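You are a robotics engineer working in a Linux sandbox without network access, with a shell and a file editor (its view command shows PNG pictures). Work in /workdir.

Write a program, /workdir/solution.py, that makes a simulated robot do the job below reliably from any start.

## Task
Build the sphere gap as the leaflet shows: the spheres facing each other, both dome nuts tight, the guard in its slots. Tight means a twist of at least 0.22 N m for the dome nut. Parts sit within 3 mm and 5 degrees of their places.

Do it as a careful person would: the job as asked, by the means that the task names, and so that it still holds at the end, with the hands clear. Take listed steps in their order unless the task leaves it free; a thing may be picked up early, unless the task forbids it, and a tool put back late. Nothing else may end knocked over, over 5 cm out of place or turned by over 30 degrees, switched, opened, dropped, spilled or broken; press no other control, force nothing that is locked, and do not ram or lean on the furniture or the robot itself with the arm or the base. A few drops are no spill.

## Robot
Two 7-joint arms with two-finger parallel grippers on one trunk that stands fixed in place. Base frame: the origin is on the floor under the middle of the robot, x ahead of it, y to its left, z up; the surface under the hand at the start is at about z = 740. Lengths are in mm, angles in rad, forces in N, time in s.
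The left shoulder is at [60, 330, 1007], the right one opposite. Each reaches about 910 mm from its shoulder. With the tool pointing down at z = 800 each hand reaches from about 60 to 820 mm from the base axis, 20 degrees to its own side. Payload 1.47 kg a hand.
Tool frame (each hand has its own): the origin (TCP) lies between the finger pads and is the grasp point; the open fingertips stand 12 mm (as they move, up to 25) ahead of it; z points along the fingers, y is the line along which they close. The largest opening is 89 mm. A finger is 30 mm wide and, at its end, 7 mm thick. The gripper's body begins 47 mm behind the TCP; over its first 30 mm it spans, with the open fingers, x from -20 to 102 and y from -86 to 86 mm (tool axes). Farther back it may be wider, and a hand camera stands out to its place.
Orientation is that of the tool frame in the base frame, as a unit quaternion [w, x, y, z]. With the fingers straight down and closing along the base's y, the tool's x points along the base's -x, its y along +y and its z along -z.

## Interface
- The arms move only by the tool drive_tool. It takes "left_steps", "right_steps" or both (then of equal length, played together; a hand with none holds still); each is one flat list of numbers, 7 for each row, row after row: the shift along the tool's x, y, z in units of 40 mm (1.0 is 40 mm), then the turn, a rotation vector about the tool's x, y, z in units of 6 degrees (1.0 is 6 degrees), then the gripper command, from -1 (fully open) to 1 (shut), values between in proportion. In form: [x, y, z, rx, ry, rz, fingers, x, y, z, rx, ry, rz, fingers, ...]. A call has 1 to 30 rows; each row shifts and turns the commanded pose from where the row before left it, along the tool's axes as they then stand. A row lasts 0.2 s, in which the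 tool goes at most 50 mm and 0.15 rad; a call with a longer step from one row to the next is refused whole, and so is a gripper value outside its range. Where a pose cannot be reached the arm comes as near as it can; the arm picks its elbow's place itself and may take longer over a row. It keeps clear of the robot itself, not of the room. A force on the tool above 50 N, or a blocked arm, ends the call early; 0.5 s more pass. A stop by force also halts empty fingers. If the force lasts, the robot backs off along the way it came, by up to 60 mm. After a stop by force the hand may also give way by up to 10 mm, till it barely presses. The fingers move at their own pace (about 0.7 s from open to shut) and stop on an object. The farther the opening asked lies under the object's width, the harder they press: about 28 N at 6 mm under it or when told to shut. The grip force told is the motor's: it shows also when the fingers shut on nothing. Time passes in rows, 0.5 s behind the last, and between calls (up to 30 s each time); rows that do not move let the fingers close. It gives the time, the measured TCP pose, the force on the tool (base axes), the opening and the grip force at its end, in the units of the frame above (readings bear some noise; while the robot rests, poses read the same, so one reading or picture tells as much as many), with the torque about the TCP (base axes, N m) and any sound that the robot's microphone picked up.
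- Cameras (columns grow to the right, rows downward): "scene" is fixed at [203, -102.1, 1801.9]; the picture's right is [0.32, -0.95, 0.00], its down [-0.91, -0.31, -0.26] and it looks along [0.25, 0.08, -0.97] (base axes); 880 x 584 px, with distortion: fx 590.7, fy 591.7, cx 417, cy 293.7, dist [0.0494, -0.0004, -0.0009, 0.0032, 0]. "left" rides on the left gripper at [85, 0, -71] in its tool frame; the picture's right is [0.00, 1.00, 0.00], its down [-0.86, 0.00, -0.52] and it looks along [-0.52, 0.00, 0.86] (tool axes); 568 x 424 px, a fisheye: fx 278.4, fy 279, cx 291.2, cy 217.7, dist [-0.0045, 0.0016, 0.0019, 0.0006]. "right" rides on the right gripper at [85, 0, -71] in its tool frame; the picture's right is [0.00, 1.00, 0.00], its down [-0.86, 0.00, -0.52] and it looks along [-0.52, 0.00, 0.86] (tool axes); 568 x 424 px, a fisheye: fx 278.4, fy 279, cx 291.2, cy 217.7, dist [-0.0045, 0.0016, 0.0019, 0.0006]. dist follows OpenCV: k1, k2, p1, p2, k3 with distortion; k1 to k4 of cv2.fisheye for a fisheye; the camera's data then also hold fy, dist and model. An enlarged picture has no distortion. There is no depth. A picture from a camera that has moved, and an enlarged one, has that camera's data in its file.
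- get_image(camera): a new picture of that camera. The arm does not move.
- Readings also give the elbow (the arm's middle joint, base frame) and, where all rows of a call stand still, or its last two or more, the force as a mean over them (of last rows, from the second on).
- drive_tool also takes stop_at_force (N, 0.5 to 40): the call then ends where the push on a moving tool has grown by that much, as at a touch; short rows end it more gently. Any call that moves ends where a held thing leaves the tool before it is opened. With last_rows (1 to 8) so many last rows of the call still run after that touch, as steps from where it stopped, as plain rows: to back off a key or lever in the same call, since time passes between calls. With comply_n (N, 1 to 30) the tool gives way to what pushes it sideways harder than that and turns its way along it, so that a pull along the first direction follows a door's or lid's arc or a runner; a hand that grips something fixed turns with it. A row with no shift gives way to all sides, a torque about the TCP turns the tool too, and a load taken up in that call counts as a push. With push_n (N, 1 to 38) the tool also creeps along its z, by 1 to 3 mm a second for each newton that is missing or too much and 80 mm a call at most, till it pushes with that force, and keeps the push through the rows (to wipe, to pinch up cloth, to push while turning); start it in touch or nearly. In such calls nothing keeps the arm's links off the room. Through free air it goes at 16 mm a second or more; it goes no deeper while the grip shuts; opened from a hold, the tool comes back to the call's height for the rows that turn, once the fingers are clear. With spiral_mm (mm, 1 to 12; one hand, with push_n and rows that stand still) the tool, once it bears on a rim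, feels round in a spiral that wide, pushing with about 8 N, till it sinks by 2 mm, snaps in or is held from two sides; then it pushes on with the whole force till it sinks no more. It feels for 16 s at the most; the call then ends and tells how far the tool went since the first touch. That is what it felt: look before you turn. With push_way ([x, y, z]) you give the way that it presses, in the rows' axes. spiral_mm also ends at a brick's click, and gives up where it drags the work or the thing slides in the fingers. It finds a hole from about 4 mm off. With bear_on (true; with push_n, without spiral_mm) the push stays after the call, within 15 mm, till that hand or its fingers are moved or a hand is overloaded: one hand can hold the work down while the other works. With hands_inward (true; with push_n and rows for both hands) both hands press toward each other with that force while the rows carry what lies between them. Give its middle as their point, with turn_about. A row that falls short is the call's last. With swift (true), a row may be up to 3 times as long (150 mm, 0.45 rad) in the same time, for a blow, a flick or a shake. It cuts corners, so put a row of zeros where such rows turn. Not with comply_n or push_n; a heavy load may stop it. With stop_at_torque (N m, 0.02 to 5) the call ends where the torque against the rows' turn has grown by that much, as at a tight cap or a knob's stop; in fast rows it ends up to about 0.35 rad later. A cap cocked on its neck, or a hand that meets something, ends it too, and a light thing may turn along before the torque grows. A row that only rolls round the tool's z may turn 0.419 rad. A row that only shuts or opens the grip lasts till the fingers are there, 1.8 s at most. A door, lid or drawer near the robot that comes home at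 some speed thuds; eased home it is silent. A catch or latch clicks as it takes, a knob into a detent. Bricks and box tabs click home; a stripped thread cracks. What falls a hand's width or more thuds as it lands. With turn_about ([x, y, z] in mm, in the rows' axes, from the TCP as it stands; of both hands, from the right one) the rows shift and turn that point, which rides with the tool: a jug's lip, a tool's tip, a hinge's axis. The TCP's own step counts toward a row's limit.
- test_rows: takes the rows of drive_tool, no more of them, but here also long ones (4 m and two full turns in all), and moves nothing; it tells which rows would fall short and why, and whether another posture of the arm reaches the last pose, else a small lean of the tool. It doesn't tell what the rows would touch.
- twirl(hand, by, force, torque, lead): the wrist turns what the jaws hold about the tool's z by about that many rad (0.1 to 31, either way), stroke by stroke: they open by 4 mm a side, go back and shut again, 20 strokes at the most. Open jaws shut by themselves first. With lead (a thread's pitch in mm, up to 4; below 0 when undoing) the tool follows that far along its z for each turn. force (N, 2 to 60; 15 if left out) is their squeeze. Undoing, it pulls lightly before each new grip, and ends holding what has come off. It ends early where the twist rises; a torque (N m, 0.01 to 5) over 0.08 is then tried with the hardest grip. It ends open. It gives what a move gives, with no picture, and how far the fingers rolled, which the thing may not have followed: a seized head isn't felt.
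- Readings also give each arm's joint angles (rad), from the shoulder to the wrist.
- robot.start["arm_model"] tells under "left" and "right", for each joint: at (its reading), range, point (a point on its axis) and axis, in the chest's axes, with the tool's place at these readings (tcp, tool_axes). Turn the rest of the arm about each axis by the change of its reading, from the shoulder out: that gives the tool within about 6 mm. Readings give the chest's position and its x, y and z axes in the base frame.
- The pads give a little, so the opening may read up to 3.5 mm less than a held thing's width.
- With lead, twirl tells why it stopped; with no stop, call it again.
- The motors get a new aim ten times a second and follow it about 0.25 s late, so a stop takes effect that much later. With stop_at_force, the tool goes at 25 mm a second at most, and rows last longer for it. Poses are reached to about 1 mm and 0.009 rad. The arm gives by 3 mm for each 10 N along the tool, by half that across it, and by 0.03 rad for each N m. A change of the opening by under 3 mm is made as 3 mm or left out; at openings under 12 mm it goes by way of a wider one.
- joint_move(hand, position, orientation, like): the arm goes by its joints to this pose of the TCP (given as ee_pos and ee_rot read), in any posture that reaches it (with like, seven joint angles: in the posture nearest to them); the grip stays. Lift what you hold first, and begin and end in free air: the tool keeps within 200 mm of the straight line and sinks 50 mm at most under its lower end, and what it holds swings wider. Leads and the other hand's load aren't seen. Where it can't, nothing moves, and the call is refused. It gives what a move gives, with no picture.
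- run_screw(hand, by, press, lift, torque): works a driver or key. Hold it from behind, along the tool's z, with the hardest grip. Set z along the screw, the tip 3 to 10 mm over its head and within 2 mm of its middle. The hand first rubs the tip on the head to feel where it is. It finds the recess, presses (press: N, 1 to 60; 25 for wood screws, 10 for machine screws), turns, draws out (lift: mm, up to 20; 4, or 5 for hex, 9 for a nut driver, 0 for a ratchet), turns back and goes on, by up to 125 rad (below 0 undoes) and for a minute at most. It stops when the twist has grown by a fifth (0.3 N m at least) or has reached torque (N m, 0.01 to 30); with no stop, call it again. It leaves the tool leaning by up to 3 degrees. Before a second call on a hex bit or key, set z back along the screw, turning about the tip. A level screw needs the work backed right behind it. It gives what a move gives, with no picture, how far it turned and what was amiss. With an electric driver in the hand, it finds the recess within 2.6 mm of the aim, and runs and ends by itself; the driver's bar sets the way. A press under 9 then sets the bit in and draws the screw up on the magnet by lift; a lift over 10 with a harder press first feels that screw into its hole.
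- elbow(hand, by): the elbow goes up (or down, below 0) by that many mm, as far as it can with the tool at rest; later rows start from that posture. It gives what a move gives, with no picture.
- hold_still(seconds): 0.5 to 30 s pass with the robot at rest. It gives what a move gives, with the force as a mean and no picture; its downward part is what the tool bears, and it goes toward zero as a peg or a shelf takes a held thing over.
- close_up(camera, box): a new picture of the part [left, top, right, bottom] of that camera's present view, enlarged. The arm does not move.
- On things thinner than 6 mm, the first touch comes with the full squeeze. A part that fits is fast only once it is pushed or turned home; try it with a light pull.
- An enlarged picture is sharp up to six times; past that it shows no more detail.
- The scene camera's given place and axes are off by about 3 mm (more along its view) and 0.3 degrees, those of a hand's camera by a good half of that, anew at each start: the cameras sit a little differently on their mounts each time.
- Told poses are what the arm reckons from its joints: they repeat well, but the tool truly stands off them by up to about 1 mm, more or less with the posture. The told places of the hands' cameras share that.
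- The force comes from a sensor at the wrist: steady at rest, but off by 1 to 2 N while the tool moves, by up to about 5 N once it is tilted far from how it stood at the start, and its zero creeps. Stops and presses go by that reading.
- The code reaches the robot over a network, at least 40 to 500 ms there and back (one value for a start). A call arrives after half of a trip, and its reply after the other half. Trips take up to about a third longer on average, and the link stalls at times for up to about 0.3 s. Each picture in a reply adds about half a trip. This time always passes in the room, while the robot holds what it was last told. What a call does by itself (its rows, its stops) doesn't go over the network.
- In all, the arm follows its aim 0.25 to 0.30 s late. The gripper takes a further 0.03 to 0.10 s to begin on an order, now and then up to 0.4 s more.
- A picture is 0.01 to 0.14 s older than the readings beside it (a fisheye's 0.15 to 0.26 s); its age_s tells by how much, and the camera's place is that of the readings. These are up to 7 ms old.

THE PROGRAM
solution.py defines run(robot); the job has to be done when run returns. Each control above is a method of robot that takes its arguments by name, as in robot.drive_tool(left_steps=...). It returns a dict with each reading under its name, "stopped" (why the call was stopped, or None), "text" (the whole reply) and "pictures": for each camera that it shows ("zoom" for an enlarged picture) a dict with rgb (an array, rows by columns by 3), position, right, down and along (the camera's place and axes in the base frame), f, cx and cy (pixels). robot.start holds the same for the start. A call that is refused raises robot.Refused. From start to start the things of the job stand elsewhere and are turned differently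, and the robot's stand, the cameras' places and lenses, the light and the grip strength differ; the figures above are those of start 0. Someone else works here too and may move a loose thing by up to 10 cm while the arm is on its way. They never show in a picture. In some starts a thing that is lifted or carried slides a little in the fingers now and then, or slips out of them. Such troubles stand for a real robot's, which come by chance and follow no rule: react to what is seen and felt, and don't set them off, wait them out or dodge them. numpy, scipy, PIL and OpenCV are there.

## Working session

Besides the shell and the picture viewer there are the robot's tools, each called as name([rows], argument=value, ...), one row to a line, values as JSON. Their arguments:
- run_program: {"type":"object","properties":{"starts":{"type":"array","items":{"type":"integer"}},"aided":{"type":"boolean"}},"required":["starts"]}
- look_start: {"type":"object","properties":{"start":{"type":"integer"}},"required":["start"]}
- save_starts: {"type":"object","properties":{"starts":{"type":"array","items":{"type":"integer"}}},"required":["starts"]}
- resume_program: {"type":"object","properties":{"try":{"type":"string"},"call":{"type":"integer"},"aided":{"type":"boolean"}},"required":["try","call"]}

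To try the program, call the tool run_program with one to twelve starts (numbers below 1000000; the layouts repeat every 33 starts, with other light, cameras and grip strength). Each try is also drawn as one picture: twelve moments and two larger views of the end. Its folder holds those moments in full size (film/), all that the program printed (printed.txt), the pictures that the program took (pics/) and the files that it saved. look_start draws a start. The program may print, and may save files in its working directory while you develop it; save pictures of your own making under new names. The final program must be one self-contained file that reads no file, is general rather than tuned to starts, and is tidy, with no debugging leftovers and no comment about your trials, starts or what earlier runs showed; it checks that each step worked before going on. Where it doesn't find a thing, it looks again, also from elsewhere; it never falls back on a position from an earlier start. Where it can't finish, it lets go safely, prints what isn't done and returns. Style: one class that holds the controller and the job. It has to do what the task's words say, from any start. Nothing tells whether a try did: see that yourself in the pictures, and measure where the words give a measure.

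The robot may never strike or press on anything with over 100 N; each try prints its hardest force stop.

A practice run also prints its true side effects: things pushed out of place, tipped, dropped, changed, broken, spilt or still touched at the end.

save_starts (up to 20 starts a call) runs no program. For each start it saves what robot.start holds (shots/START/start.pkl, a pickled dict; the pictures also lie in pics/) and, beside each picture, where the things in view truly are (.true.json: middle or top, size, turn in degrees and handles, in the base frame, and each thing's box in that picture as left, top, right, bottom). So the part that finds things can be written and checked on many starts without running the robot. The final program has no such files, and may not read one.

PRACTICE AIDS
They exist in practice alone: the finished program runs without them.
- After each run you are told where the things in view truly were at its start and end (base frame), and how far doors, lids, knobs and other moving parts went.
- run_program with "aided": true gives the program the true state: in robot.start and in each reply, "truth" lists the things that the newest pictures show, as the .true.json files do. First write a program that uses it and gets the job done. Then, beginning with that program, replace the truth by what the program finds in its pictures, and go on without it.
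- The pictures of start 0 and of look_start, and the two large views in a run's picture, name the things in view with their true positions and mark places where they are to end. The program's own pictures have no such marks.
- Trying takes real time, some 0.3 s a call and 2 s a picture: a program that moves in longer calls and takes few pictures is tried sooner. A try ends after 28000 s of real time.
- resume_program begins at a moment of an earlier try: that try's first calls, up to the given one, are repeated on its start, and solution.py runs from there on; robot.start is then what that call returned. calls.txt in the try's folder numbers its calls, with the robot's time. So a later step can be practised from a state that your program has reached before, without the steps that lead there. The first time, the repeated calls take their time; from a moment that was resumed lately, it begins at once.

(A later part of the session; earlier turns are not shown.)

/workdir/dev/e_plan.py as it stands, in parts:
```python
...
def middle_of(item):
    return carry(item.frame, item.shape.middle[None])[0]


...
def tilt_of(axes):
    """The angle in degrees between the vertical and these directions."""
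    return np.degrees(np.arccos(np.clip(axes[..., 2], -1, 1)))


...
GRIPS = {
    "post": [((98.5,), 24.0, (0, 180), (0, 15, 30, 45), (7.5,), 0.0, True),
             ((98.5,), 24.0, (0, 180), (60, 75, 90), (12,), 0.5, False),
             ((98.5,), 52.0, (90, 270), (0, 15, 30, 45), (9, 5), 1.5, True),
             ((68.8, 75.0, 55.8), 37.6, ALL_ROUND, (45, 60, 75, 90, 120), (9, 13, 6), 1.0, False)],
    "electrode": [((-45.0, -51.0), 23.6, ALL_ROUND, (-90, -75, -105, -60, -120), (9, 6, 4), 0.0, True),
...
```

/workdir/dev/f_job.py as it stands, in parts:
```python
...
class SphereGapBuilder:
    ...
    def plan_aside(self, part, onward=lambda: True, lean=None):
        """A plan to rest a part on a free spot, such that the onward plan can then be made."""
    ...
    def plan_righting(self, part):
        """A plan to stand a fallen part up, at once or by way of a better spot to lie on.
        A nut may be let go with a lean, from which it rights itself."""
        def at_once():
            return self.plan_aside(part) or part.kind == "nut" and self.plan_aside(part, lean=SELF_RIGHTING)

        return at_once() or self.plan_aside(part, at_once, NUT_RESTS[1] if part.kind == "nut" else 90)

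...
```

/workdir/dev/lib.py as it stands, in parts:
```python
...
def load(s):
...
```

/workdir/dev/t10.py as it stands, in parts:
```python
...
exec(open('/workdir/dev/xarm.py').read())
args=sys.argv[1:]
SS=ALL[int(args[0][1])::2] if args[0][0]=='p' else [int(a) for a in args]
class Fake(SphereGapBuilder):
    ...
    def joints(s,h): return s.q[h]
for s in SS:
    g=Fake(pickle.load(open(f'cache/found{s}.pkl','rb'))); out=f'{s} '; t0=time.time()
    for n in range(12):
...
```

```bash
cd /workdir/dev; python3 - <<'E'
exec(open('/workdir/dev/t10.py').read().split('for s in SS:')[0].replace("args=sys.argv[1:]","args=['112']"))
import lib
kept=list(GRIPS['guard']); plain=level_roll
for s in (23,117,126,109,102,130):
    g=Fake(pickle.load(open(f'cache/found{s}.pkl','rb'))); p=[t for t in g.things if t.kind=='guard'][0]
    GRIPS['guard']=kept[1:2]; lib.level_roll=lambda f:0.; q=g.plan_aside(p,lean=90); lib.level_roll=plain
    if q:
        p.frame=q.option.frame; GRIPS['guard']=kept[-1:]; r=g.plan_righting(p); print(s,q.cost,middle_of(p)-g.base.frame[:3,3],r and (r.cost,tilt_of(r.option.frame[:3,2])),flush=True)
    else: print(s,None)
E
```

```text
23 9.27538595500959 [  -0.12 -240.     40.  ] (np.float64(11.702814688318117), np.float64(1.2074182697257333e-06))
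117 9.43095053440394 [  21.   -239.91   40.  ] (np.float64(11.983312917760994), np.float64(0.0))
126 9.316543761605852 [ -39.62 -240.06   40.  ] (np.float64(11.693227356305325), np.float64(1.2074182697257333e-06))
109 9.798160844591807 [-140.15 -179.88   40.  ] (np.float64(11.642092739466628), np.float64(0.0))
102 9.289110827377218 [  20.76 -219.93   40.  ] (np.float64(12.049122381016591), np.float64(0.0))
130 9.48876542715948 [  20.24 -239.98   40.  ] (np.float64(11.983312917760994), np.float64(0.0))
```

run_program(starts=[117,126], aided=true)

```text
start 117: the program ran to its end; ended at 1193 s after 770 calls; force stops 0; side effects: none; picture: runs/036_start117/film.png
truly, at the start (base frame, mm): electrode post middle [320.0, 150.0, 802.0], turned 66.0 degrees; sphere electrode middle [324.0, -39.0, 757.0], turned 55.0 degrees; electrode post middle [519.0, 118.0, 782.0], turned -88.0 degrees; sphere electrode middle [476.0, 158.0, 778.0], turned 30.0 degrees; spark guard middle [486.0, -287.0, 824.0], turned 132.0 degrees; dome nut middle [392.0, -208.0, 752.0], turned -59.0 degrees; dome nut middle [386.0, -319.0, 752.0], turned -134.0 degrees; arrester housing middle [510.0, -470.0, 791.0], turned -90.0 degrees; varistor middle [390.0, -450.0, 751.0], turned -90.0 degrees; electrode holder middle [471.0, 177.0, 760.0], turned -88.0 degrees; varistor middle [390.0, -520.0, 751.0], turned -90.0 degrees; varistor middle [510.0, -570.0, 751.0], turned -90.0 degrees; varistor middle [390.0, -590.0, 751.0], turned -90.0 degrees; leaflet middle [751.0, -115.0, 873.0], turned -80.0 degrees
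truly, at the end (base frame, mm): electrode post middle [490.0, -135.0, 818.0], turned 89.0 degrees; sphere electrode middle [490.0, -131.0, 867.0], turned 88.0 degrees; electrode post middle [490.0, 15.0, 818.0], turned -91.0 degrees; sphere electrode middle [489.0, 11.0, 867.0], turned -91.0 degrees; spark guard middle [490.0, -60.0, 838.0], turned -90.0 degrees; dome nut middle [490.0, -135.0, 884.0], turned -47.0 degrees; dome nut middle [490.0, 15.0, 884.0], turned -109.0 degrees; varistor middle [390.0, -450.0, 751.0], turned -90.0 degrees; arrester housing middle [510.0, -470.0, 791.0], turned -90.0 degrees; varistor middle [390.0, -520.0, 751.0], turned -90.0 degrees; electrode holder middle [470.0, 180.0, 760.0], turned -87.0 degrees; varistor middle [390.0, -590.0, 751.0], turned -90.0 degrees; varistor middle [510.0, -570.0, 751.0], turned -90.0 degrees
Trouble: the electrode is not in its seat.
Trouble: the guard has left the fingers.
Trouble: the guard has left the fingers.
Trouble: the fingers did not close on the guard.
Trouble: the guard has left the fingers.
The sphere gap is built.

start 126: the program ran to its end; ended at 1466 s after 804 calls; force stops 0; side effects: none; picture: runs/036_start126/film.png
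truly, at the start (base frame, mm): electrode post middle [582.0, 188.0, 802.0], turned -3.0 degrees; sphere electrode middle [352.0, 306.0, 757.0], turned -61.0 degrees; electrode post middle [401.0, 113.0, 802.0], turned -145.0 degrees; sphere electrode middle [584.0, 310.0, 775.0], turned -167.0 degrees; spark guard middle [503.0, -187.0, 824.0], turned 104.0 degrees; dome nut middle [394.0, -109.0, 752.0], turned -86.0 degrees; dome nut middle [627.0, -253.0, 752.0], turned -142.0 degrees; arrester housing middle [560.0, -370.0, 791.0], turned -90.0 degrees; varistor middle [440.0, -350.0, 751.0], turned -90.0 degrees; varistor middle [440.0, -420.0, 751.0], turned -90.0 degrees; electrode holder middle [509.0, 289.0, 760.0], turned -90.0 degrees; varistor middle [440.0, -490.0, 751.0], turned -90.0 degrees; varistor middle [560.0, -470.0, 751.0], turned -90.0 degrees; leaflet middle [797.0, -39.0, 873.0], turned -85.0 degrees
truly, at the end (base frame, mm): electrode post middle [540.0, 115.0, 818.0], turned -91.0 degrees; sphere electrode middle [540.0, -31.0, 867.0], turned 88.0 degrees; electrode post middle [540.0, -35.0, 818.0], turned -91.0 degrees; sphere electrode middle [540.0, 110.0, 867.0], turned -91.0 degrees; spark guard middle [540.0, 40.0, 838.0], turned 90.0 degrees; dome nut middle [540.0, -35.0, 884.0], turned -80.0 degrees; dome nut middle [540.0, 115.0, 884.0], turned -138.0 degrees; varistor middle [440.0, -350.0, 751.0], turned -90.0 degrees; arrester housing middle [560.0, -370.0, 791.0], turned -90.0 degrees; varistor middle [440.0, -420.0, 751.0], turned -90.0 degrees; electrode holder middle [509.0, 289.0, 760.0], turned -90.0 degrees; varistor middle [440.0, -490.0, 751.0], turned -90.0 degrees; varistor middle [560.0, -470.0, 751.0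], turned -90.0 degrees
Trouble: the guard has left the fingers.
Trouble: the guard has left the fingers.
Trouble: the guard has left the fingers.
Trouble: no post can be brought to its seat.
Trouble: no nut can be brought to its seat.
Trouble: the right hand was stopped: stopped in row 4 (right hand): the force on the tool changed by as much as was asked; the commanded pose now lies on the row's line, as far along as the tool got.
The sphere gap is built.
```

```bash
cd /workdir; for s in 117 126; do echo == $s; L=runs/036_start$s/log.txt; head -24 $L | grep -v "unwound\|survey" | cut -c1-190 | grep "PLAN\|pick\|sight\|lower\|TROUBLE\|confirm"| head -14; echo ...; grep -n "" $L | sed -n '/tightened/,$p' | tac | sed '/tightened/q' | tac | grep -v "unwound\|glance\|  roll" | sed 's/survey.*guard\(#*\[[^;]*\).*/survey guard\1/' | cut -c1-200; done
```

```text
== 117
  27   32   80 PLAN PARK right guard[ 487.4 -289.1  823.8] t0 y-47 -> [ 589.1 -328.4  780. ] cost 9.3 care 1.0 w68 open 88 depth 12 tilt 45/45 yaw -47/-20
  31   56   89  confirm 2.4 ov002 d[-1.5  1.8 -0.1] r[0.1 0.4 0. ] met 0.37 n9 fresh 0.42 ERR[-0.1 -0.3 -0.2] true t0 y132
  34   60   94  confirm 0.5 ov003 d[ 0.3  0.4 -0. ] r[ 0.2  0.1 -0. ] met 0.43 n2 fresh 0.46 ERR[ 0.2  0.2 -0.2] true t0 y132
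  38   65   99  pick True width 68.0 [1.9, 0.4, -0.4] inhand true [-36.1  -0.4  43.3] est [-36.3  -0.1  43.4]
  42   70  110  sight 0.9 ov004 d[ 0.8 -0.7 -2.9] r[ 0.8  2.1 -0.7] met 0.24 n2 w 68.0 ERR[ 0.9 -0.1  0.3] true t90 y105 inhand true [-35.1  -0.1  43.1] est [-35.9   0.1  43.5]
  46   80  122  lower 0.5 [-1.0, 0.6, -0.3] stopped in row 9 (
  51   83  129  confirm 1.8 ov005 d[ 0.7  0.1 -0.7] r[-0.4  0.4  0.1] met 0.50 n3 fresh 0.45 ERR[ 2.1  0.7 -0.3] true t90 y160
  55   95  140 PLAN PARK right guard[ 512.1 -299.3  779.7] t90 y160 -> [ 510.4 -299.8  740. ] cost 12.0 care 1.0 w4 open 24 depth -14 tilt 30/60 yaw 160/-120
  58  101  145  confirm 0.5 ov006 d[-0.4  0.3  0.1] r[-0.  0. -0.] met 0.54 n3 fresh 0.65 ERR[ 1.7  0.9 -0.2] true t90 y160
  61  105  149  confirm 0.6 ov007 d[ 0.3 -0.   0.2] r[ 0.  -0.2 -0. ] met 0.55 n3 fresh 0.63 ERR[ 2.   0.9 -0. ] true t90 y160
  65  109  153  pick True width 4.1 [-0.8, -0.1, 0.2] inhand true [ 2.7 32.5 40.2] est [ 4.3 31.9 41.1]
  69  115  165  sight 1.5 ov008 d[0.8 0.8 2.8] r[ 0.4 -0.1  0.1] met 0.41 n2 w 4.1 ERR[ 0.6  1.8 -0.8] true t0 y-120 inhand true [ 3.2 32.5 41.1] est [ 4.9 32.2 39.9]
  73  121  171  lower -0.6 [0.8, -0.3, 0.9] stopped in row 10 
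  78  124  180  confirm 0.6 ov009 d[0.3 0.4 0.1] r[ 0.1  0.2 -0.2] met 0.60 n3 fresh 0.56 ERR[ 1.3  1.9 -0.2] true t0 y-120
...
150: 474  736  834  tightened True
152: 476  736  837 PLAN seat right guard[ 511.4 -301.3  823.8] t0 y-120 -> [489.3 -59.9 754. ] cost 0.6 care 1.0 w68 open 88 depth 12 tilt 0/0 yaw -120/-90
153: 479  743  843  confirm 2.0 ov048 d[-1.4  1.3 -0. ] r[0.2 0.  0.2] met 0.39 n9 fresh 0.50 ERR[ 1.   1.  -0.2] true t0 y-120
154: 482  747  847  confirm 0.3 ov049 d[-0.1 -0.2  0.1] r[ 0.3 -0.2 -0.1] met 0.52 n2 fresh 0.55 ERR[ 0.9  0.8 -0.2] true t0 y-120
155: 486  751  850  pick True width 68.0 [0.0, -0.6, -0.5] inhand true [-1.3 -0.9 59.1] est [-0.6  0.9 59.3]
156: 492  759  859 DROP at [   1.3 -175.6   36.2]
157: 494  762  862  width 20.7
158: 494  762  862 TROUBLE in carry_to the guard has left the fingers ov050 d[ 0.1 -0.2  0.5] r[ 0.5 -0.2 -0.1] met 0.55 n1
161: 520  802  904 survey guard[ 489.6 -235.2  823.8] t0 y-89 ERR[ 0.6  0.8 -0.2] tru
162: 520  802  909 PLAN seat right guard[ 489.6 -235.2  823.8] t0 y-89 -> [489.3 -59.9 754. ] cost 0.4 care 1.0 w68 open 88 depth 12 tilt 0/0 yaw -89/-90
163: 523  816  916  confirm 1.0 ov052 d[ 0.2 -0.5  0.1] r[ 0.2 -0.  -0.6] met 0.42 n9 fresh 0.51 ERR[ 0.8  0.3 -0.2] true t0 y-90
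164: 526  820  920  confirm 0.5 ov053 d[-0.1 -0.3  0.1] r[ 0.2 -0.  -0.2] met 0.49 n2 fresh 0.48 ERR[ 0.8  0.  -0.2] true t0 y-90
165: 530  825  923  pick True width 68.0 [-0.1, -1.0, 0.1] inhand true [-1.2 -0.9 58.5] est [-0.2 -0.1 58.7]
166: 533  830  927 DROP at [   0.9 -134.2   35.1]
167: 535  832  930  width 0.0
168: 535  832  930 TROUBLE in carry_to the guard has left the fingers ov054 d[-0.1 -0.2  1. ] r[ 0.4  0.  -0.1] met 0.48 n1
171: 563  871  983 survey guard[ 497.  -277.4  777.9] t89 y-88 ERR[ 1.   1.6 -2.1] true
172: 563  871  987 PLAN PARK right guard[ 497.  -277.4  777.9] t89 y-88 -> [ 490.4 -299.9  740. ] cost 11.2 care 1.0 w68 open 88 depth 12 tilt 29/60 yaw -88/-20
173: 566  891  994  confirm 4.6 ov056 d[-0.6 -1.7  1.6] r[ 1.3 -0.1  0.5] met 0.52 n3 fresh 0.59 ERR[ 0.5 -0.1 -0.6] true t90 y-88
174: 569  895  998  confirm 0.4 ov057 d[-0.1  0.  -0.1] r[-0.1 -0.  -0.2] met 0.52 n3 fresh 0.64 ERR[ 0.4 -0.1 -0.7] true t90 y-88
175: 574  901 1004 TROUBLE in pick the fingers did not close on the guard ov058 d[ 0.7 -0.2  1. ] r[ 0.1  0.3 -0.1] met 0.64 n1
178: 600  937 1059 survey guard[ 497.2 -274.   778.1] t89 y-87 ERR[ 1.2  1.  -1.9] true
179: 600  937 1063 PLAN PARK right guard[ 497.2 -274.   778.1] t89 y-87 -> [ 490.4 -299.9  740. ] cost 11.9 care 1.0 w4 open 24 depth -14 tilt 29/60 yaw -87/-60
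180: 603  957 1070  confirm 4.3 ov060 d[-0.1 -1.4  1.1] r[ 1.5 -0.2  0.6] met 0.53 n3 fresh 0.64 ERR[ 1.1 -0.3 -0.8] true t90 y-87
181: 606  961 1074  confirm 2.0 ov061 d[-0.1 -0.   0.9] r[ 0.6  0.3 -0.1] met 0.54 n3 fresh 0.70 ERR[ 1.  -0.4  0.1] true t90 y-87
182: 610  965 1078  pick True width 4.1 [0.6, -0.7, -0.9] inhand true [ 5.  31.4 42. ] est [ 4.7 32.4 41.7]
183: 614  972 1086  sight 1.9 ov062 d[-0.6 -0.1  8.5] r[-0.5 -0.2  0. ] met 0.50 n2 w 4.1 ERR[ 0.4  0.2 -0.5] true t1 y-60 inhand true [ 5.5 31.5 42. ] est [ 5.9 31.9 42.2]
184: 618  982 1096  lower -0.5 [-0.9, -1.0, -0.2] stopped in row 10 
185: 623  985 1101  confirm 0.8 ov063 d[ 0.7 -0.1 -0.3] r[-0.1  0.1  0.1] met 0.55 n3 fresh 0.49 ERR[ 0.7  0.8 -0.2] true t0 y-60
187: 628  994 1110 PLAN seat right guard[ 491.7 -299.2  823.8] t0 y-60 -> [489.3 -59.9 754. ] cost 0.6 care 1.0 w68 open 88 depth 12 tilt 0/0 yaw -60/-90
188: 631 1003 1120  confirm 0.8 ov064 d[-0.4 -0.5 -0.1] r[ 0.4  0.3 -0.2] met 0.51 n3 fresh 0.52 ERR[ 0.2  0.4 -0.2] true t0 y-60
189: 634 1007 1124  confirm 0.6 ov065 d[ 0.1 -0.5  0. ] r[0.3 0.1 0.1] met 0.48 n3 fresh 0.51 ERR[ 0.4 -0.1 -0.2] true t0 y-60
190: 638 1011 1127  pick True width 68.0 [0.2, -1.2, -0.3] inhand true [ 2.  -0.3 58.2] est [ 0.4  0.3 58.4]
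191: 647 1024 1140 DROP at [  0.4 -88.6  36.2]
192: 649 1026 1143  width 0.0
193: 649 1026 1143 TROUBLE in carry_to the guard has left the fingers ov066 d[ 0.2 -0.2  0.7] r[0.5 0.3 0.1] met 0.51 n1
197: 678 1067 1198 survey guard[ 492.8 -285.2  777.6] t89 y-90 ERR[ 1.8  0.8 -2.4] true
198: 678 1067 1201 PLAN PARK right guard[ 492.8 -285.2  777.6] t89 y-90 -> [ 490.4 -299.9  740. ] cost 12.0 care 1.0 w68 open 88 depth -10 tilt 29/60 yaw -90/-20
199: 681 1086 1208  confirm 4.3 ov068 d[-0.3 -1.1  0.9] r[ 1.7 -0.   0.4] met 0.53 n3 fresh 0.64 ERR[ 1.5 -0.3 -1.5] true t90 y-90
200: 684 1089 1212  confirm 1.0 ov069 d[-0.3 -0.2  0.7] r[-0.1  0.2  0. ] met 0.51 n3 fresh 0.62 ERR[ 1.2 -0.5 -0.8] true t90 y-90
201: 688 1094 1215  pick True width 68.0 [0.4, -0.6, -0.6] inhand true [24.3 -0.6 41.9] est [23.4  0.6 42.3]
202: 692 1102 1227  sight 3.0 ov070 d[-1.7  0.7  0.8] r[-0.  -0.1 -0.2] met 0.39 n2 w 68.0 ERR[-0.2  0.1  0.7] true t1 y-21 inhand true [25.5  0.5 40.9] est [25.   0.6 40.4]
203: 696 1111 1239  lower -0.3 [-1.6, -0.7, -0.8] stopped in row 9 (
204: 701 1114 1244  confirm 2.0 ov071 d[ 1.8 -0.7 -0.2] r[-0.2 -0.2 -0.1] met 0.52 n3 fresh 0.54 ERR[ 1.6 -0.1 -0.2] true t0 y-20
206: 706 1124 1254 PLAN seat right guard[ 492.6 -300.1  823.8] t0 y-20 -> [489.3 -59.9 754. ] cost 0.7 care 1.0 w68 open 88 depth 12 tilt 0/0 yaw -20/-90
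207: 710 1134 1261  confirm 1.6 ov072 d[-1.4  0.4  0.1] r[-0.1  0.2  0.1] met 0.54 n3 fresh 0.46 ERR[ 0.2  0.2 -0.2] true t0 y-20
208: 713 1138 1265  confirm 0.2 ov073 d[ 0.1 -0.1  0.1] r[-0.1  0.1  0. ] met 0.49 n3 fresh 0.47 ERR[ 0.3  0.1 -0.2] true t0 y-20
209: 717 1142 1269  pick True width 68.0 [-0.1, -0.9, -0.4] inhand true [ 1.2  0.2 58.4] est [ 0.9  0.5 58.6]
210: 730 1162 1291 DROP at [  0.8 -58.4  36.4]
211: 732 1164 1293  width 68.0
212: 734 1168 1298 DROP at [-0.8  2.3 36.3]
213: 736 1171 1301  width 68.0
214: 738 1171 1304  sight 24.8 ov074 d[-0.4 -8.1 -7.2] r[-4.1 -0.3  0.7] met 0.41 n2 w 68.0 ERR[-0.2  6.   0. ] true t9 y-90 inhand true [-13.2   0.2  75.7] est [-7.2  0.1 75.7]
215: 744 1176 1311  sight 14.8 ov075 d[ 0.8 -4.   4.9] r[-1.4 -0.3  0.3] met 0.37 n2 w 68.0 ERR[-1.2 -1.5 -1.4] true t5 y-91 inhand true [-12.5   1.1  75. ] est [-14.1  -0.1  76.3]
216: 748 1182 1318  lower -0.9 [-0.3, -1.0, -0.4] stopped in row 12 
217: 752 1185 1322  seated guard#[489.7 -59.8 838.9] t0 y-90 ov076 d[-0.1 -0.2  2. ] r[ 0.2  0.  -0. ] met 0.53 n2 ERR[-0.3  0.2  0.9] true t0 y-90
218: 754 1192 1326 END
== 126
  24   33   71 PLAN PARK right guard[ 502.6 -186.7  823.8] t0 y-76 -> [ 578.5 -228.9  780. ] cost 9.3 care 1.0 w68 open 88 depth 12 tilt 45/45 yaw -76/-20
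  27   54   80  confirm 0.2 ov002 d[ 0.2 -0.1 -0.1] r[-0.   0.  -0.1] met 0.52 n9 fresh 0.56 ERR[-0.2  0.2 -0.2] true t0 y104
  30   58   86  confirm 0.4 ov003 d[ 0.4 -0.  -0. ] r[-0.   0.   0.1] met 0.54 n2 fresh 0.50 ERR[ 0.2  0.2 -0.2] true t0 y104
  34   64   91  pick True width 67.9 [0.5, -0.6, -0.2] inhand true [-36.3   0.5  42.8] est [-36.3   0.7  43. ]
  38   70  103  sight 1.0 ov004 d[-0.1  0.3  0.3] r[0.6 0.7 0.2] met 0.35 n2 w 67.9 ERR[-0.1  0.4  0.8] true t90 y88 inhand true [-35.3   0.4  43.8] est [-35.6   0.8  43.1]
  42   81  117  lower -0.3 [-0.5, 0.3, 0.5] stopped in row 10 
  47   85  125  confirm 1.2 ov005 d[ 0.4 -0.8 -0.2] r[-0.1  0.4  0.1] met 0.51 n3 fresh 0.48 ERR[ 0.6  0.2 -0.1] true t90 y160
  51   99  137 PLAN PARK right guard[ 500.6 -200.8  779.9] t90 y160 -> [ 499.7 -200.2  740. ] cost 11.7 care 1.0 w4 open 24 depth -14 tilt 30/60 yaw -20/-100
  55  110  146  confirm 0.8 ov006 d[-0.7  0.3 -0. ] r[0.1 0.  0. ] met 0.57 n3 fresh 0.62 ERR[-0.1  0.4 -0.1] true t90 y160
  58  115  151  confirm 0.1 ov007 d[-0.1 -0.  -0.1] r[-0. -0. -0.] met 0.56 n3 fresh 0.54 ERR[-0.1  0.4 -0.2] true t90 y160
  62  120  155  pick True width 3.8 [-0.2, -0.2, 0.7] inhand true [-4.6 32.3 40.8] est [-4.6 31.7 41.1]
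  66  127  167  sight 1.3 ov008 d[0.9 0.8 4.1] r[-0.2  0.   0.2] met 0.48 n2 w 3.8 ERR[0.4 1.2 0.1] true t0 y80 inhand true [-5.6 32.2 40.3] est [-4.9 32.4 41.3]
  70  135  175  lower -0.2 [0.5, -0.5, 0.2] stopped in row 9 (
  75  138  184  confirm 0.8 ov009 d[-0.3  0.7 -0. ] r[ 0.1 -0.1  0.1] met 0.65 n3 fresh 0.67 ERR[-0.2  0.8 -0.2] true t0 y81
...
207: 689 1279 1332  tightened True
209: 691 1279 1337 PLAN seat right guard[ 579.7 -199.6  823.8] t0 y-80 -> [538.9  39.9 754. ] cost 0.6 care 1.0 w68 open 88 depth 12 tilt 0/0 yaw -80/-90
210: 694 1288 1343  confirm 0.3 ov068 d[ 0.1 -0.2 -0.1] r[-0.1  0.1 -0.1] met 0.54 n9 fresh 0.57 ERR[-0.3  0.2 -0.2] true t0 y100
211: 697 1293 1347  confirm 0.5 ov069 d[ 0.3 -0.4 -0.1] r[ 0.   0.1 -0.1] met 0.61 n2 fresh 0.59 ERR[-0.  -0.2 -0.2] true t0 y100
212: 701 1299 1351  pick True width 67.9 [0.1, -0.4, 0.0] inhand true [ 0.3  0.5 59.2] est [ 0.2  0.4 59.4]
213: 710 1316 1368 DROP at [ -0.1 -59.3  36.2]
214: 712 1319 1371  width 67.9
215: 713 1321 1374 DROP at [  2.  -29.9  40.5]
216: 715 1325 1378  width 67.9
217: 716 1326 1379 TROUBLE in carry_to the right hand was stopped: stopped in row 4 (right hand): the force on the tool changed by as much as was asked; the commanded pose now lies on the row's line, 
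218: 718 1326 1383  sight 25.5 ov071 d[ -0.8 -11.9  -8.8] r[-2.2  0.3 -0.1] met 0.35 n1 w 67.9 ERR[ -0.  -26.9   1.1] true t10 y90 inhand true [-23.9  -0.4  75.3] est [-11.8  -0.5  78.1]
220: 747 1394 1445 survey guard[ 423.7 -143.4  823.8] t0 y80 ERR[-0.3  0.6 -0.2] tr
221: 747 1394 1451 PLAN seat right guard[ 423.7 -143.4  823.8] t0 y80 -> [538.9  39.9 754. ] cost 0.5 care 1.0 w68 open 88 depth 12 tilt 0/0 yaw 80/90
222: 750 1406 1455  confirm 0.1 ov073 d[ 0.   0.1 -0.1] r[ 0.1 -0.1 -0. ] met 0.50 n9 fresh 0.58 ERR[-0.3  0.7 -0.2] true t0 y80
223: 753 1412 1459  confirm 0.5 ov074 d[ 0.3  0.2 -0.1] r[-0.1  0.1  0.1] met 0.61 n2 fresh 0.63 ERR[ 0.   0.9 -0.2] true t0 y80
224: 757 1417 1463  pick True width 67.9 [0.2, -0.2, -0.1] inhand true [ 0.5 -0.9 58.6] est [-0.4 -0.7 58.8]
225: 772 1443 1493  sight 2.2 ov075 d[-1.4 -1.   2.9] r[-0.8 -0.1  0.1] met 0.37 n2 w 67.9 ERR[-1.1  0.4  0.5] true t0 y90 inhand true [ 1.2 -0.4 58.6] est [ 0.7  0.7 58.1]
226: 778 1448 1501  sight 0.9 ov076 d[0.1 0.4 3.9] r[-0.2 -0.  -0.1] met 0.43 n2 w 67.9 ERR[-0.8 -0.4  0.4] true t0 y90 inhand true [ 0.6 -0.4 59.1] est [ 1.   0.4 58.7]
227: 782 1456 1510  lower 0.2 [0.2, 0.3, 0.2] stopped in row 14 
228: 786 1460 1516  seated guard#[538.9  39.8 838.5] t0 y91 ov077 d[-0.3  0.2  0.5] r[0.1 0.  0.3] met 0.57 n2 ERR[-1.1 -0.2  0.5] true t0 y90
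230: 789 1466 1520 END
```

```bash
cd /workdir; L=runs/036_start126/log.txt; sed -n '20,207p' $L | grep -v "unwound\|glance\|  roll\| confirm [0-9]" | cut -c1-215 | head -90
```

```text
  93  177  238 survey base[538.9  39.9 756.6] t0 y90 ; leaflet[775.7 -40.4 872.7] t30 y-85 ; holder[507.3 289.1 760. ] t0 y-90 ERR[-1.7  0.1  0. ] tru; guard[ 498.4 -199.6  823.8] t0 y-99 ERR[-0.6  0.4 -0.2] tr; pos
  93  177  249 PLAN seat left post[580.8 188.3 802. ] t0 y-3 -> [538.6 114.9 756. ] cost 0.4 care 1.0 w24 open 44 depth 8 tilt 0/0 yaw 177/90
 103  208  265  pick True width 24.1 [0.1, 1.0, -0.5] inhand true [ 1.8  0.2 54.6] est [ 0.4  0.3 54.6]
 107  213  274  sight 1.8 ov013 d[-1.8 -0.7 -2. ] r[ 3.9  0.  -0. ] met 0.45 n2 w 24.1 ERR[-0.8  1.5 -0.4] true t0 y-90 inhand true [ 2.   1.1 54.6] est [ 0.6  1.9 55. ]
 113  219  281  sight 1.6 ov014 d[ 1.3 -0.7 -1.7] r[ 2.5 -0.3  0.1] met 0.49 n2 w 24.1 ERR[-1.4  1.1 -0.4] true t0 y-90 inhand true [ 2.  -0.9 54.3] est [ 0.9  0.6 54.7]
 117  228  289  lower -0.1 [0.7, 0.8, -2.5] stopped in row 19 
 121  231  294  seated post#[538.5 115.5 817.8] t0 y-90 ov015 d[-0.5  0.4 -0.1] r[ 0.   0.1 -0. ] met 0.61 n2 ERR[-1.5  1.5 -0.2] true t0 y-90
 125  239  302 PLAN seat left post[399.4 112.7 802. ] t0 y-145 -> [539.1 -35.1 756. ] cost 0.6 care 1.0 w24 open 44 depth 8 tilt 0/0 yaw -145/-90
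 135  256  314  pick True width 24.1 [0.3, 0.6, -0.9] inhand true [ 1.4 -0.  53.9] est [ 0.2 -0.8 53.9]
 139  260  321  sight 2.4 ov018 d[-0.6  0.8 -2. ] r[-0.3  0.1 -0.1] met 0.39 n2 w 24.1 ERR[-0.5  0.1 -0.1] true t0 y-90 inhand true [ 1.9 -0.6 53.7] est [ 2.  -1.1 53.7]
 145  266  329  sight 1.5 ov019 d[ 0.4 -1.2 -2.1] r[-0.2 -0.7  0.2] met 0.42 n2 w 24.1 ERR[-1.3 -0.5  0.3] true t1 y-89 inhand true [ 1.6  0.4 53.5] est [ 1.1 -0.9 53.2]
 149  273  335  lower 16.3 [-0.2, 0.4, -2.8] stopped in row 9 (
 155  277  342  sight 0.4 ov020 d[-0.2 -0.4 -2.7] r[-0.6 -0.5  0.2] met 0.41 n2 w 24.1 ERR[-1.3 -0.4  0.6] true t0 y-89 inhand true [ 1.6  0.2 53.9] est [ 1.2 -1.2 53.3]
 159  286  350  lower 0.6 [0.2, 1.0, -2.2] stopped in row 19 
 163  290  355  seated post#[539.  -35.6 818.7] t0 y-89 ov021 d[ 0.4 -0.4  0.1] r[ 0.2 -0.   0.8] met 0.59 n2 ERR[-1.  -0.6  0.7] true t0 y-89
 167  296  365 PLAN seat left electrode[582.4 310.4 773.9] t90 y-167 -> [538.5 115.6 866.8] cost 1.5 care 1.0 w24 open 44 depth 9 tilt 0/1 yaw -167/-90
 177  316  379  pick True width 24.1 [0.4, 1.1, -1.2] inhand true [-47.4   0.4  15.2] est [-49.2  -0.   16.1]
 181  323  389  sight 3.0 ov024 d[-0.6 -3.7 -1.7] r[2.1 0.  0.2] met 0.38 n2 w 24.1 ERR[-0.9 -0.3 -1.9] true t23 y-90 inhand true [-46.5  -0.   14.8] est [-46.8  -0.9  16.7]
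 187  328  396  sight 1.4 ov025 d[-1.4 -0.9 -0.1] r[-2.7  0.1 -0.8] met 0.34 n2 w 24.1 ERR[-1.6  0.6 -0.6] true t23 y-91 inhand true [-46.8   0.6  15. ] est [-46.2  -1.   15.7]
 191  337  402  lower -0.3 [0.2, 0.9, -1.0] stopped in row 18 
 195  340  407  seated electrode#[538.2 111.5 866.8] t90 y-90 ov026 d[-0.2  0.4  0.2] r[ 0.3 -0.   0.1] met 0.66 n2 ERR[-0.8  1.5 -0.2] true t22 y-90
 199  346  415 PLAN seat left electrode[350.5 306.1 757.8] t84 y-61 -> [539.1 -35.7 867.7] cost 3.2 care 1.0 w24 open 44 depth 9 tilt 6/1 yaw -61/91
 209  363  426  pick True width 24.1 [0.3, 1.1, -1.0] inhand true [-49.7   0.7  16.4] est [-49.5   0.2  17. ]
 214  375  437  sight 1.3 ov029 d[-0.9 -3.5  9.9] r[0.5 0.  0. ] met 0.47 n2 w 24.1 ERR[-0.5  0.1  0.3] true t2 y91 inhand true [-49.8   0.6  17.6] est [-49.9   1.1  17.3]
 220  381  444  sight 0.9 ov030 d[-0.3  4.2 -4.5] r[-1.8 -0.   0.2] met 0.31 n2 w 23.4 ERR[-1.   0.9 -0.5] true t2 y91 inhand true [-49.3  -0.   16.2] est [-50.2   1.   16.6]
 224  390  450  lower -0.5 [0.0, 1.1, -0.7] stopped in row 20 
 228  394  455  seated electrode#[539.2 -31.6 867.2] t90 y91 ov031 d[-0.1 -0.3 -0.1] r[-0.3 -0.1  0. ] met 0.66 n2 ERR[-0.8  0.4  0.2] true t0 y91
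 233  403  467 PLAN seat right nut[ 393.4 -109.4  751.9] t0 y130 -> [539.1 -35.7 876.7] cost 1.1 care 1.0 w33 open 53 depth 7 tilt 0/0 yaw -90/-86
 243  427  482  pick True width 33.9 [0.8, -0.6, 0.1] inhand true [ 0.7  0.8 15.3] est [ 0.7 -0.1 15.4]
 247  432  491  sight 1.4 ov034 d[ 0.  -1.4 -2.6] r[-0.1 -0.  -0. ] met 0.46 n2 w 33.9 ERR[-0.4 -1.  -0.3] true t1 y-82 inhand true [ 0.3  0.  15.2] est [-0.6 -0.4 15.5]
 253  437  497  sight 0.5 ov035 d[ 1.6 -4.5 -3.8] r[-0.4 -0.   0. ] met 0.42 n2 w 33.9 ERR[-1.  -0.5 -0.1] true t0 y-82 inhand true [ 0.1  0.9 15.1] est [-0.3 -0.1 15.2]
 257  445  502  lower -0.2 [0.4, -0.7, 0.3] stopped in row 11 
 261  448  507  seated nut#[539.2 -35.9 888.4] t0 y133 ov036 d[-0.3 -0.  -0. ] r[-0.   0.  -0.1] met 0.62 n2 ERR[-0.8 -0.9  0.4] true t0 y-82
 324  585  626  tightened True
 326  585  631 PLAN seat right nut[ 626.9 -252.6  751.9] t0 y-95 -> [538.5 115.6 875.8] cost 1.6 care 1.0 w33 open 53 depth 7 tilt 0/0 yaw -90/-93
 336  610  651  pick True width 33.6 [-0.1, -0.2, 0.2] inhand true [ 0.1  0.1 15.9] est [ 0.4  0.2 16. ]
 340  617  662  sight 1.2 ov039 d[-0.3  3.5  2.7] r[-0.1 -0.   0. ] met 0.43 n2 w 33.6 ERR[-1.   0.6  0.4] true t0 y-144 inhand true [ 0.6  0.7 17. ] est [ 1.2 -0.4 16.6]
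 346  622  670  sight 0.5 ov040 d[0.  2.2 2.8] r[-0.2  0.   0. ] met 0.45 n2 w 33.6 ERR[-1.3  0.9 -0.5] true t0 y-144 inhand true [ 0.4  0.6 15.8] est [ 1.2 -0.7 16.3]
 350  630  678  lower 0.2 [0.6, -0.9, 0.1] stopped in row 11 
 354  633  682  seated nut#[538.6 115.5 888.2] t0 y-97 ov041 d[ 0.4 -0.9  0.3] r[-0.  -0.   0.1] met 0.63 n2 ERR[-1.4  0.5  0.2] true t0 y-145
 413  763  812  tightened True
 415  763  815 PLAN seat right guard[ 498.4 -199.6  823.8] t0 y-99 -> [538.9  39.9 754. ] cost 0.6 care 1.0 w68 open 88 depth 12 tilt 0/0 yaw -99/-90
 425  783  829  pick True width 67.9 [0.0, 0.0, 0.3] inhand true [ 1.4  0.4 58.6] est [ 1.3  0.2 58.8]
 430  792  839 DROP at [   1.3 -175.3   35.8]
 432  795  841  width 21.3
 432  795  841 TROUBLE in carry_to the guard has left the fingers ov044 d[ 0.  -0.  -0.2] r[ 0.1  0.1 -0. ] met 0.60 n1
 458  840  888 survey base[538.9  39.9 756.6] t0 y90 ; post#[539.  -35.6 818.7] t0 y-89 ERR[-1.  -0.6  0.7] tru; post#[538.5 115.5 817.8] t0 y-90 ERR[-1.5  0.5 -0.2] tru; electrode#[539.2 -31.6 867.2] t90 y91 ERR[-0
 458  840  893 PLAN seat right guard[ 544.9 -132.3  823.8] t0 y91 -> [538.9  39.9 754. ] cost 0.4 care 1.0 w68 open 88 depth 12 tilt 0/0 yaw 91/90
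 468  863  905  pick True width 67.9 [0.0, 0.1, 0.7] inhand true [ 1.7  0.3 58.3] est [ 0.9  0.4 58.5]
 471  869  911 DROP at [   3.7 -115.3   35.3]
 473  872  913  width 0.0
 473  872  913 TROUBLE in carry_to the guard has left the fingers ov048 d[ 0.2  0.3 -0.1] r[-0.2  0.1 -0. ] met 0.61 n1
 501  917  969 survey base[538.9  39.9 756.6] t0 y90 ; post#[539.  -35.6 818.7] t0 y-89 ERR[-1.  -0.6  0.7] tru; post#[538.5 115.5 817.8] t0 y-90 ERR[-1.5  0.5 -0.2] tru; electrode#[539.2 -31.6 867.2] t90 y91 ERR[-0
 501  917  974 PLAN PARK right guard[ 545.2 -163.6  779. ] t90 y-90 -> [ 539.7 -200.1  740. ] cost 10.4 care 1.0 w68 open 88 depth 12 tilt 30/60 yaw -90/-60
 511  949  989  pick True width 67.9 [-0.6, -0.2, 1.2] inhand true [44.4  0.5 30.9] est [44.3  0.  32.8]
 514  958 1002  sight 2.0 ov052 d[0.3 1.4 4.5] r[ 1.4 -0.5  0.4] met 0.40 n1 w 67.9 ERR[ 0.2  0.3 -0.4] true t0 y120 inhand true [44.6  0.2 31.3] est [45.   0.6 31.4]
 518  969 1014  lower 0.4 [-0.1, 0.1, 1.0] stopped in row 9 (
 528  983 1033 PLAN seat right guard[ 540.3 -199.7  823.8] t0 y-60 -> [538.9  39.9 754. ] cost 0.6 care 1.0 w68 open 88 depth 12 tilt 0/0 yaw -60/-90
 538 1004 1050  pick True width 67.9 [0.5, -0.5, 0.4] inhand true [ 0.2  0.1 58.2] est [-0.2 -0.2 58.4]
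 547 1019 1068 DROP at [  0.7 -88.5  35.5]
 549 1022 1071  width 20.6
 549 1022 1071 TROUBLE in carry_to the guard has left the fingers ov056 d[ 0.1 -0.3 -0.4] r[0.1 0.1 0.1] met 0.55 n1
 551 1026 1075 TROUBLE in let_go the right hand fell short of its goal ov057 d[ 0.1 -0.3 -0.4] r[0.1 0.1 0.1] met 0.55 n1
 576 1072 1124 survey base[538.9  39.9 756.6] t0 y90 ; post#[538.5 115.5 817.8] t0 y-90 ERR[-1.5  0.5 -0.2] tru; electrode#[539.2 -31.6 867.2] t90 y91 ERR[-0.8 -0.6  0.2] tr; electrode#[538.2 111.5 866.8] t90 y-90 E
 576 1072 1131 PLAN PARK right guard[547.5 -45.1 837.5] t0 y90 -> [ 579.7 -200.   740. ] cost 2.1 care 1.0 w68 open 88 depth 12 tilt 0/0 yaw 90/100
 586 1098 1144  pick True width 67.9 [0.1, -0.2, 0.3] inhand true [ 0.6 -0.4 58.1] est [ 0.2  0.2 58.4]
 589 1103 1151  sight 1.4 ov061 d[0.7 0.  6.2] r[ 0.9  0.2 -0.2] met 0.56 n1 w 67.9 ERR[-0.2  1.5 -0.9] true t0 y99 inhand true [ 1.4 -0.3 58.4] est [-0.1 -0.4 59.3]
 593 1115 1165  lower -0.6 [0.6, -0.1, 0.2] stopped in row 9 (
 602 1124 1176 TROUBLE in next_plan no post can be brought to its seat None d[-0.4 -0.7 -0.7] r[-0.3  0.3  0.1] met 0.52 n2
 628 1164 1228  seated post#[538.9 -35.2 818.3] t0 y89 ov063 d[-1.6  0.3 -0.1] r[ 0.8  3.9 -0.6] met 0.56 n2 ERR[-1.1 -0.2  0.3] true t0 y-91
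 628 1164 1228 survey base[538.9  39.9 756.6] t0 y90 ; post#[538.5 115.5 817.8] t0 y-90 ERR[-1.5  0.5 -0.2] tru; electrode#[539.2 -31.6 867.2] t90 y91 ERR[-0.8 -0.6  0.2] tr; electrode#[538.2 111.5 866.8] t90 y-90 E
 628 1164 1228 TROUBLE in next_plan no nut can be brought to its seat ov065 d[-1.6  0.3 -0.1] r[ 0.8  3.9 -0.6] met 0.56 n2
 654 1212 1276  seated nut#[538.8 -35.4 884.1] t0 y89 ov066 d[-0.3 -0.2  1.2] r[-0.   0.  -0.3] met 0.63 n2 ERR[-1.2 -0.4  0.1] true t0 y-79
 654 1212 1276 survey base[538.9  39.9 756.6] t0 y90 ; post#[538.5 115.5 817.8] t0 y-90 ERR[-1.5  0.5 -0.2] tru; electrode#[539.2 -31.6 867.2] t90 y91 ERR[-0.8 -0.6  0.2] tr; electrode#[538.2 111.5 866.8] t90 y-90 E
 689 1279 1332  tightened True
```

```bash
cd /workdir; L=runs/036_start117/log.txt; grep -v "unwound\|glance\|  roll" $L | grep -B9 -A8 "not in its seat\|seated electrode\[" | cut -c1-330 | head -40; sed -n 574,578p runs/036_start117/calls.txt
```

```text
 189  294  380  lower -0.7 [-0.7, 1.1, 0.5] stopped in row 18 
 193  297  383  seated electrode#[489.5  11.1 866.7] t89 y-89 ov025 d[ 0.3 -0.4  0.8] r[-0.3 -0.  -0.1] met 0.63 n2 ERR[-1.5  0.1 -0.3] true t22 y-89
 198  305  395 PLAN seat left electrode[324.7 -40.6 756.7] t85 y56 -> [ 489.5 -135.1  868.4] cost 2.2 care 1.0 w24 open 44 depth 9 tilt 5/1 yaw 56/91
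 201  317  401  confirm 4.1 ov026 d[-0.9  2.1 -0. ] r[-1.1  0.1 -1.5] met 0.41 n9 fresh 0.47 ERR[-0.2  0.5 -0.3] true t4 y55
 204  321  405  confirm 1.9 ov027 d[ 0.5  1.3 -0.2] r[ 0.5 -0.4 -0.1] met 0.48 n2 fresh 0.46 ERR[ 0.3  1.8 -0.6] true t4 y55
 208  325  407  pick True width 23.5 [-0.2, 0.7, 0.5] inhand true [-48.5   1.   15.5] est [-49.6  -1.   16.1]
 212  330  413  sight 2.5 ov028 d[ 0.2 -1.4  4.3] r[ 1.3  0.  -1. ] met 0.32 n2 w 23.5 ERR[-0.3  1.3  0.3] true t1 y91 inhand true [-48.6   0.6  15.9] est [-50.    0.9  15.7]
 218  334  418  sight 2.4 ov029 d[-0.2  1.1  5.4] r[-2.8 -0.  -0.2] met 0.49 n2 w 23.5 ERR[-0.2  3.1 -0.6] true t1 y90 inhand true [-48.1   1.1  16.6] est [-51.2   1.2  17.2]
 222  341  425  lower -2.4 [-0.2, 0.8, 2.6] None
 226  344  428  seated electrode[ 488.9 -134.4  869.8] t86 y91 ov030 d[-0.4 -2.   3.7] r[3.9 0.1 0.1] met 0.61 n2 ERR[-0.1  0.6  0.8] true t6 y91
 253  383  476  seated electrode[ 488.7 -135.3  870.2] t86 y91 ov031 d[-1.7 -1.5  3.1] r[-1.2 -0.2 -0.4] met 0.65 n2 ERR[-0.3 -0.3  1.2] true t6 y91
 253  383  476 survey base[489.3 -59.9 756.6] t0 y90 ; post#[ 489.3 -135.3  819.4] t0 y-89 ERR[-0.7 -0.3  1.4] tr; post#[489.3  15.7 817.4] t0 y-89 ERR[-0.7  0.7 -0.6] tru; electrode#[489.5  11.1 866.7] t89 y-89 ERR[-1.5  0.1 -0.3] true; leaflet[ 733.1 -117.5  870.8] t29 y-79 ; holder[469.7 180.2 760. ] t0 y-87 ERR[-0.3  0.2  0.
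 253  383  483 PLAN seat right electrode[ 488.7 -135.3  870.2] t86 y91 -> [ 489.5 -135.1  868.4] cost 0.9 care 1.0 w24 open 44 depth 9 tilt 4/1 yaw 91/91
 256  403  489  confirm 4.5 ov033 d[ 1.7  1.5 -2.7] r[0.9 0.3 0.2] met 0.55 n9 fresh 0.60 ERR[ 1.3  1.2 -1.4] true t6 y91
 259  407  492  confirm 2.9 ov034 d[-0.  -1.1  1.6] r[-0.9  0.1 -0.2] met 0.64 n2 fresh 0.59 ERR[1.3 0.1 0.1] true t6 y91
 263  411  495  pick True width 23.5 [0.2, -0.3, -0.1] inhand true [-49.    0.3  16.2] est [-49.1   0.   16. ]
 267  413  498  sight 2.9 ov035 d[-2.4  0.2  0.4] r[0.5 0.1 0.9] met 0.34 n2 w 23.5 ERR[-0.4 -0.1  1.8] true t5 y91 inhand true [-49.2   1.1  15.9] est [-49.1   1.6  14.1]
 273  417  503  sight 1.1 ov036 d[-1.2  4.1 -1.6] r[1.7 0.1 0. ] met 0.35 n2 w 23.5 ERR[-0.9 -0.5  1.6] true t5 y91 inhand true [-49.2   0.6  16.5] est [-48.7   1.5  14.9]
 277  424  509  lower -0.2 [-0.2, -0.8, 0.6] stopped in row 18 
574 879.2 s close_up
575 883.5 s test_rows
576 889.6 s drive_tool
577 890.8 s drive_tool
578 890.9 s close_up
```

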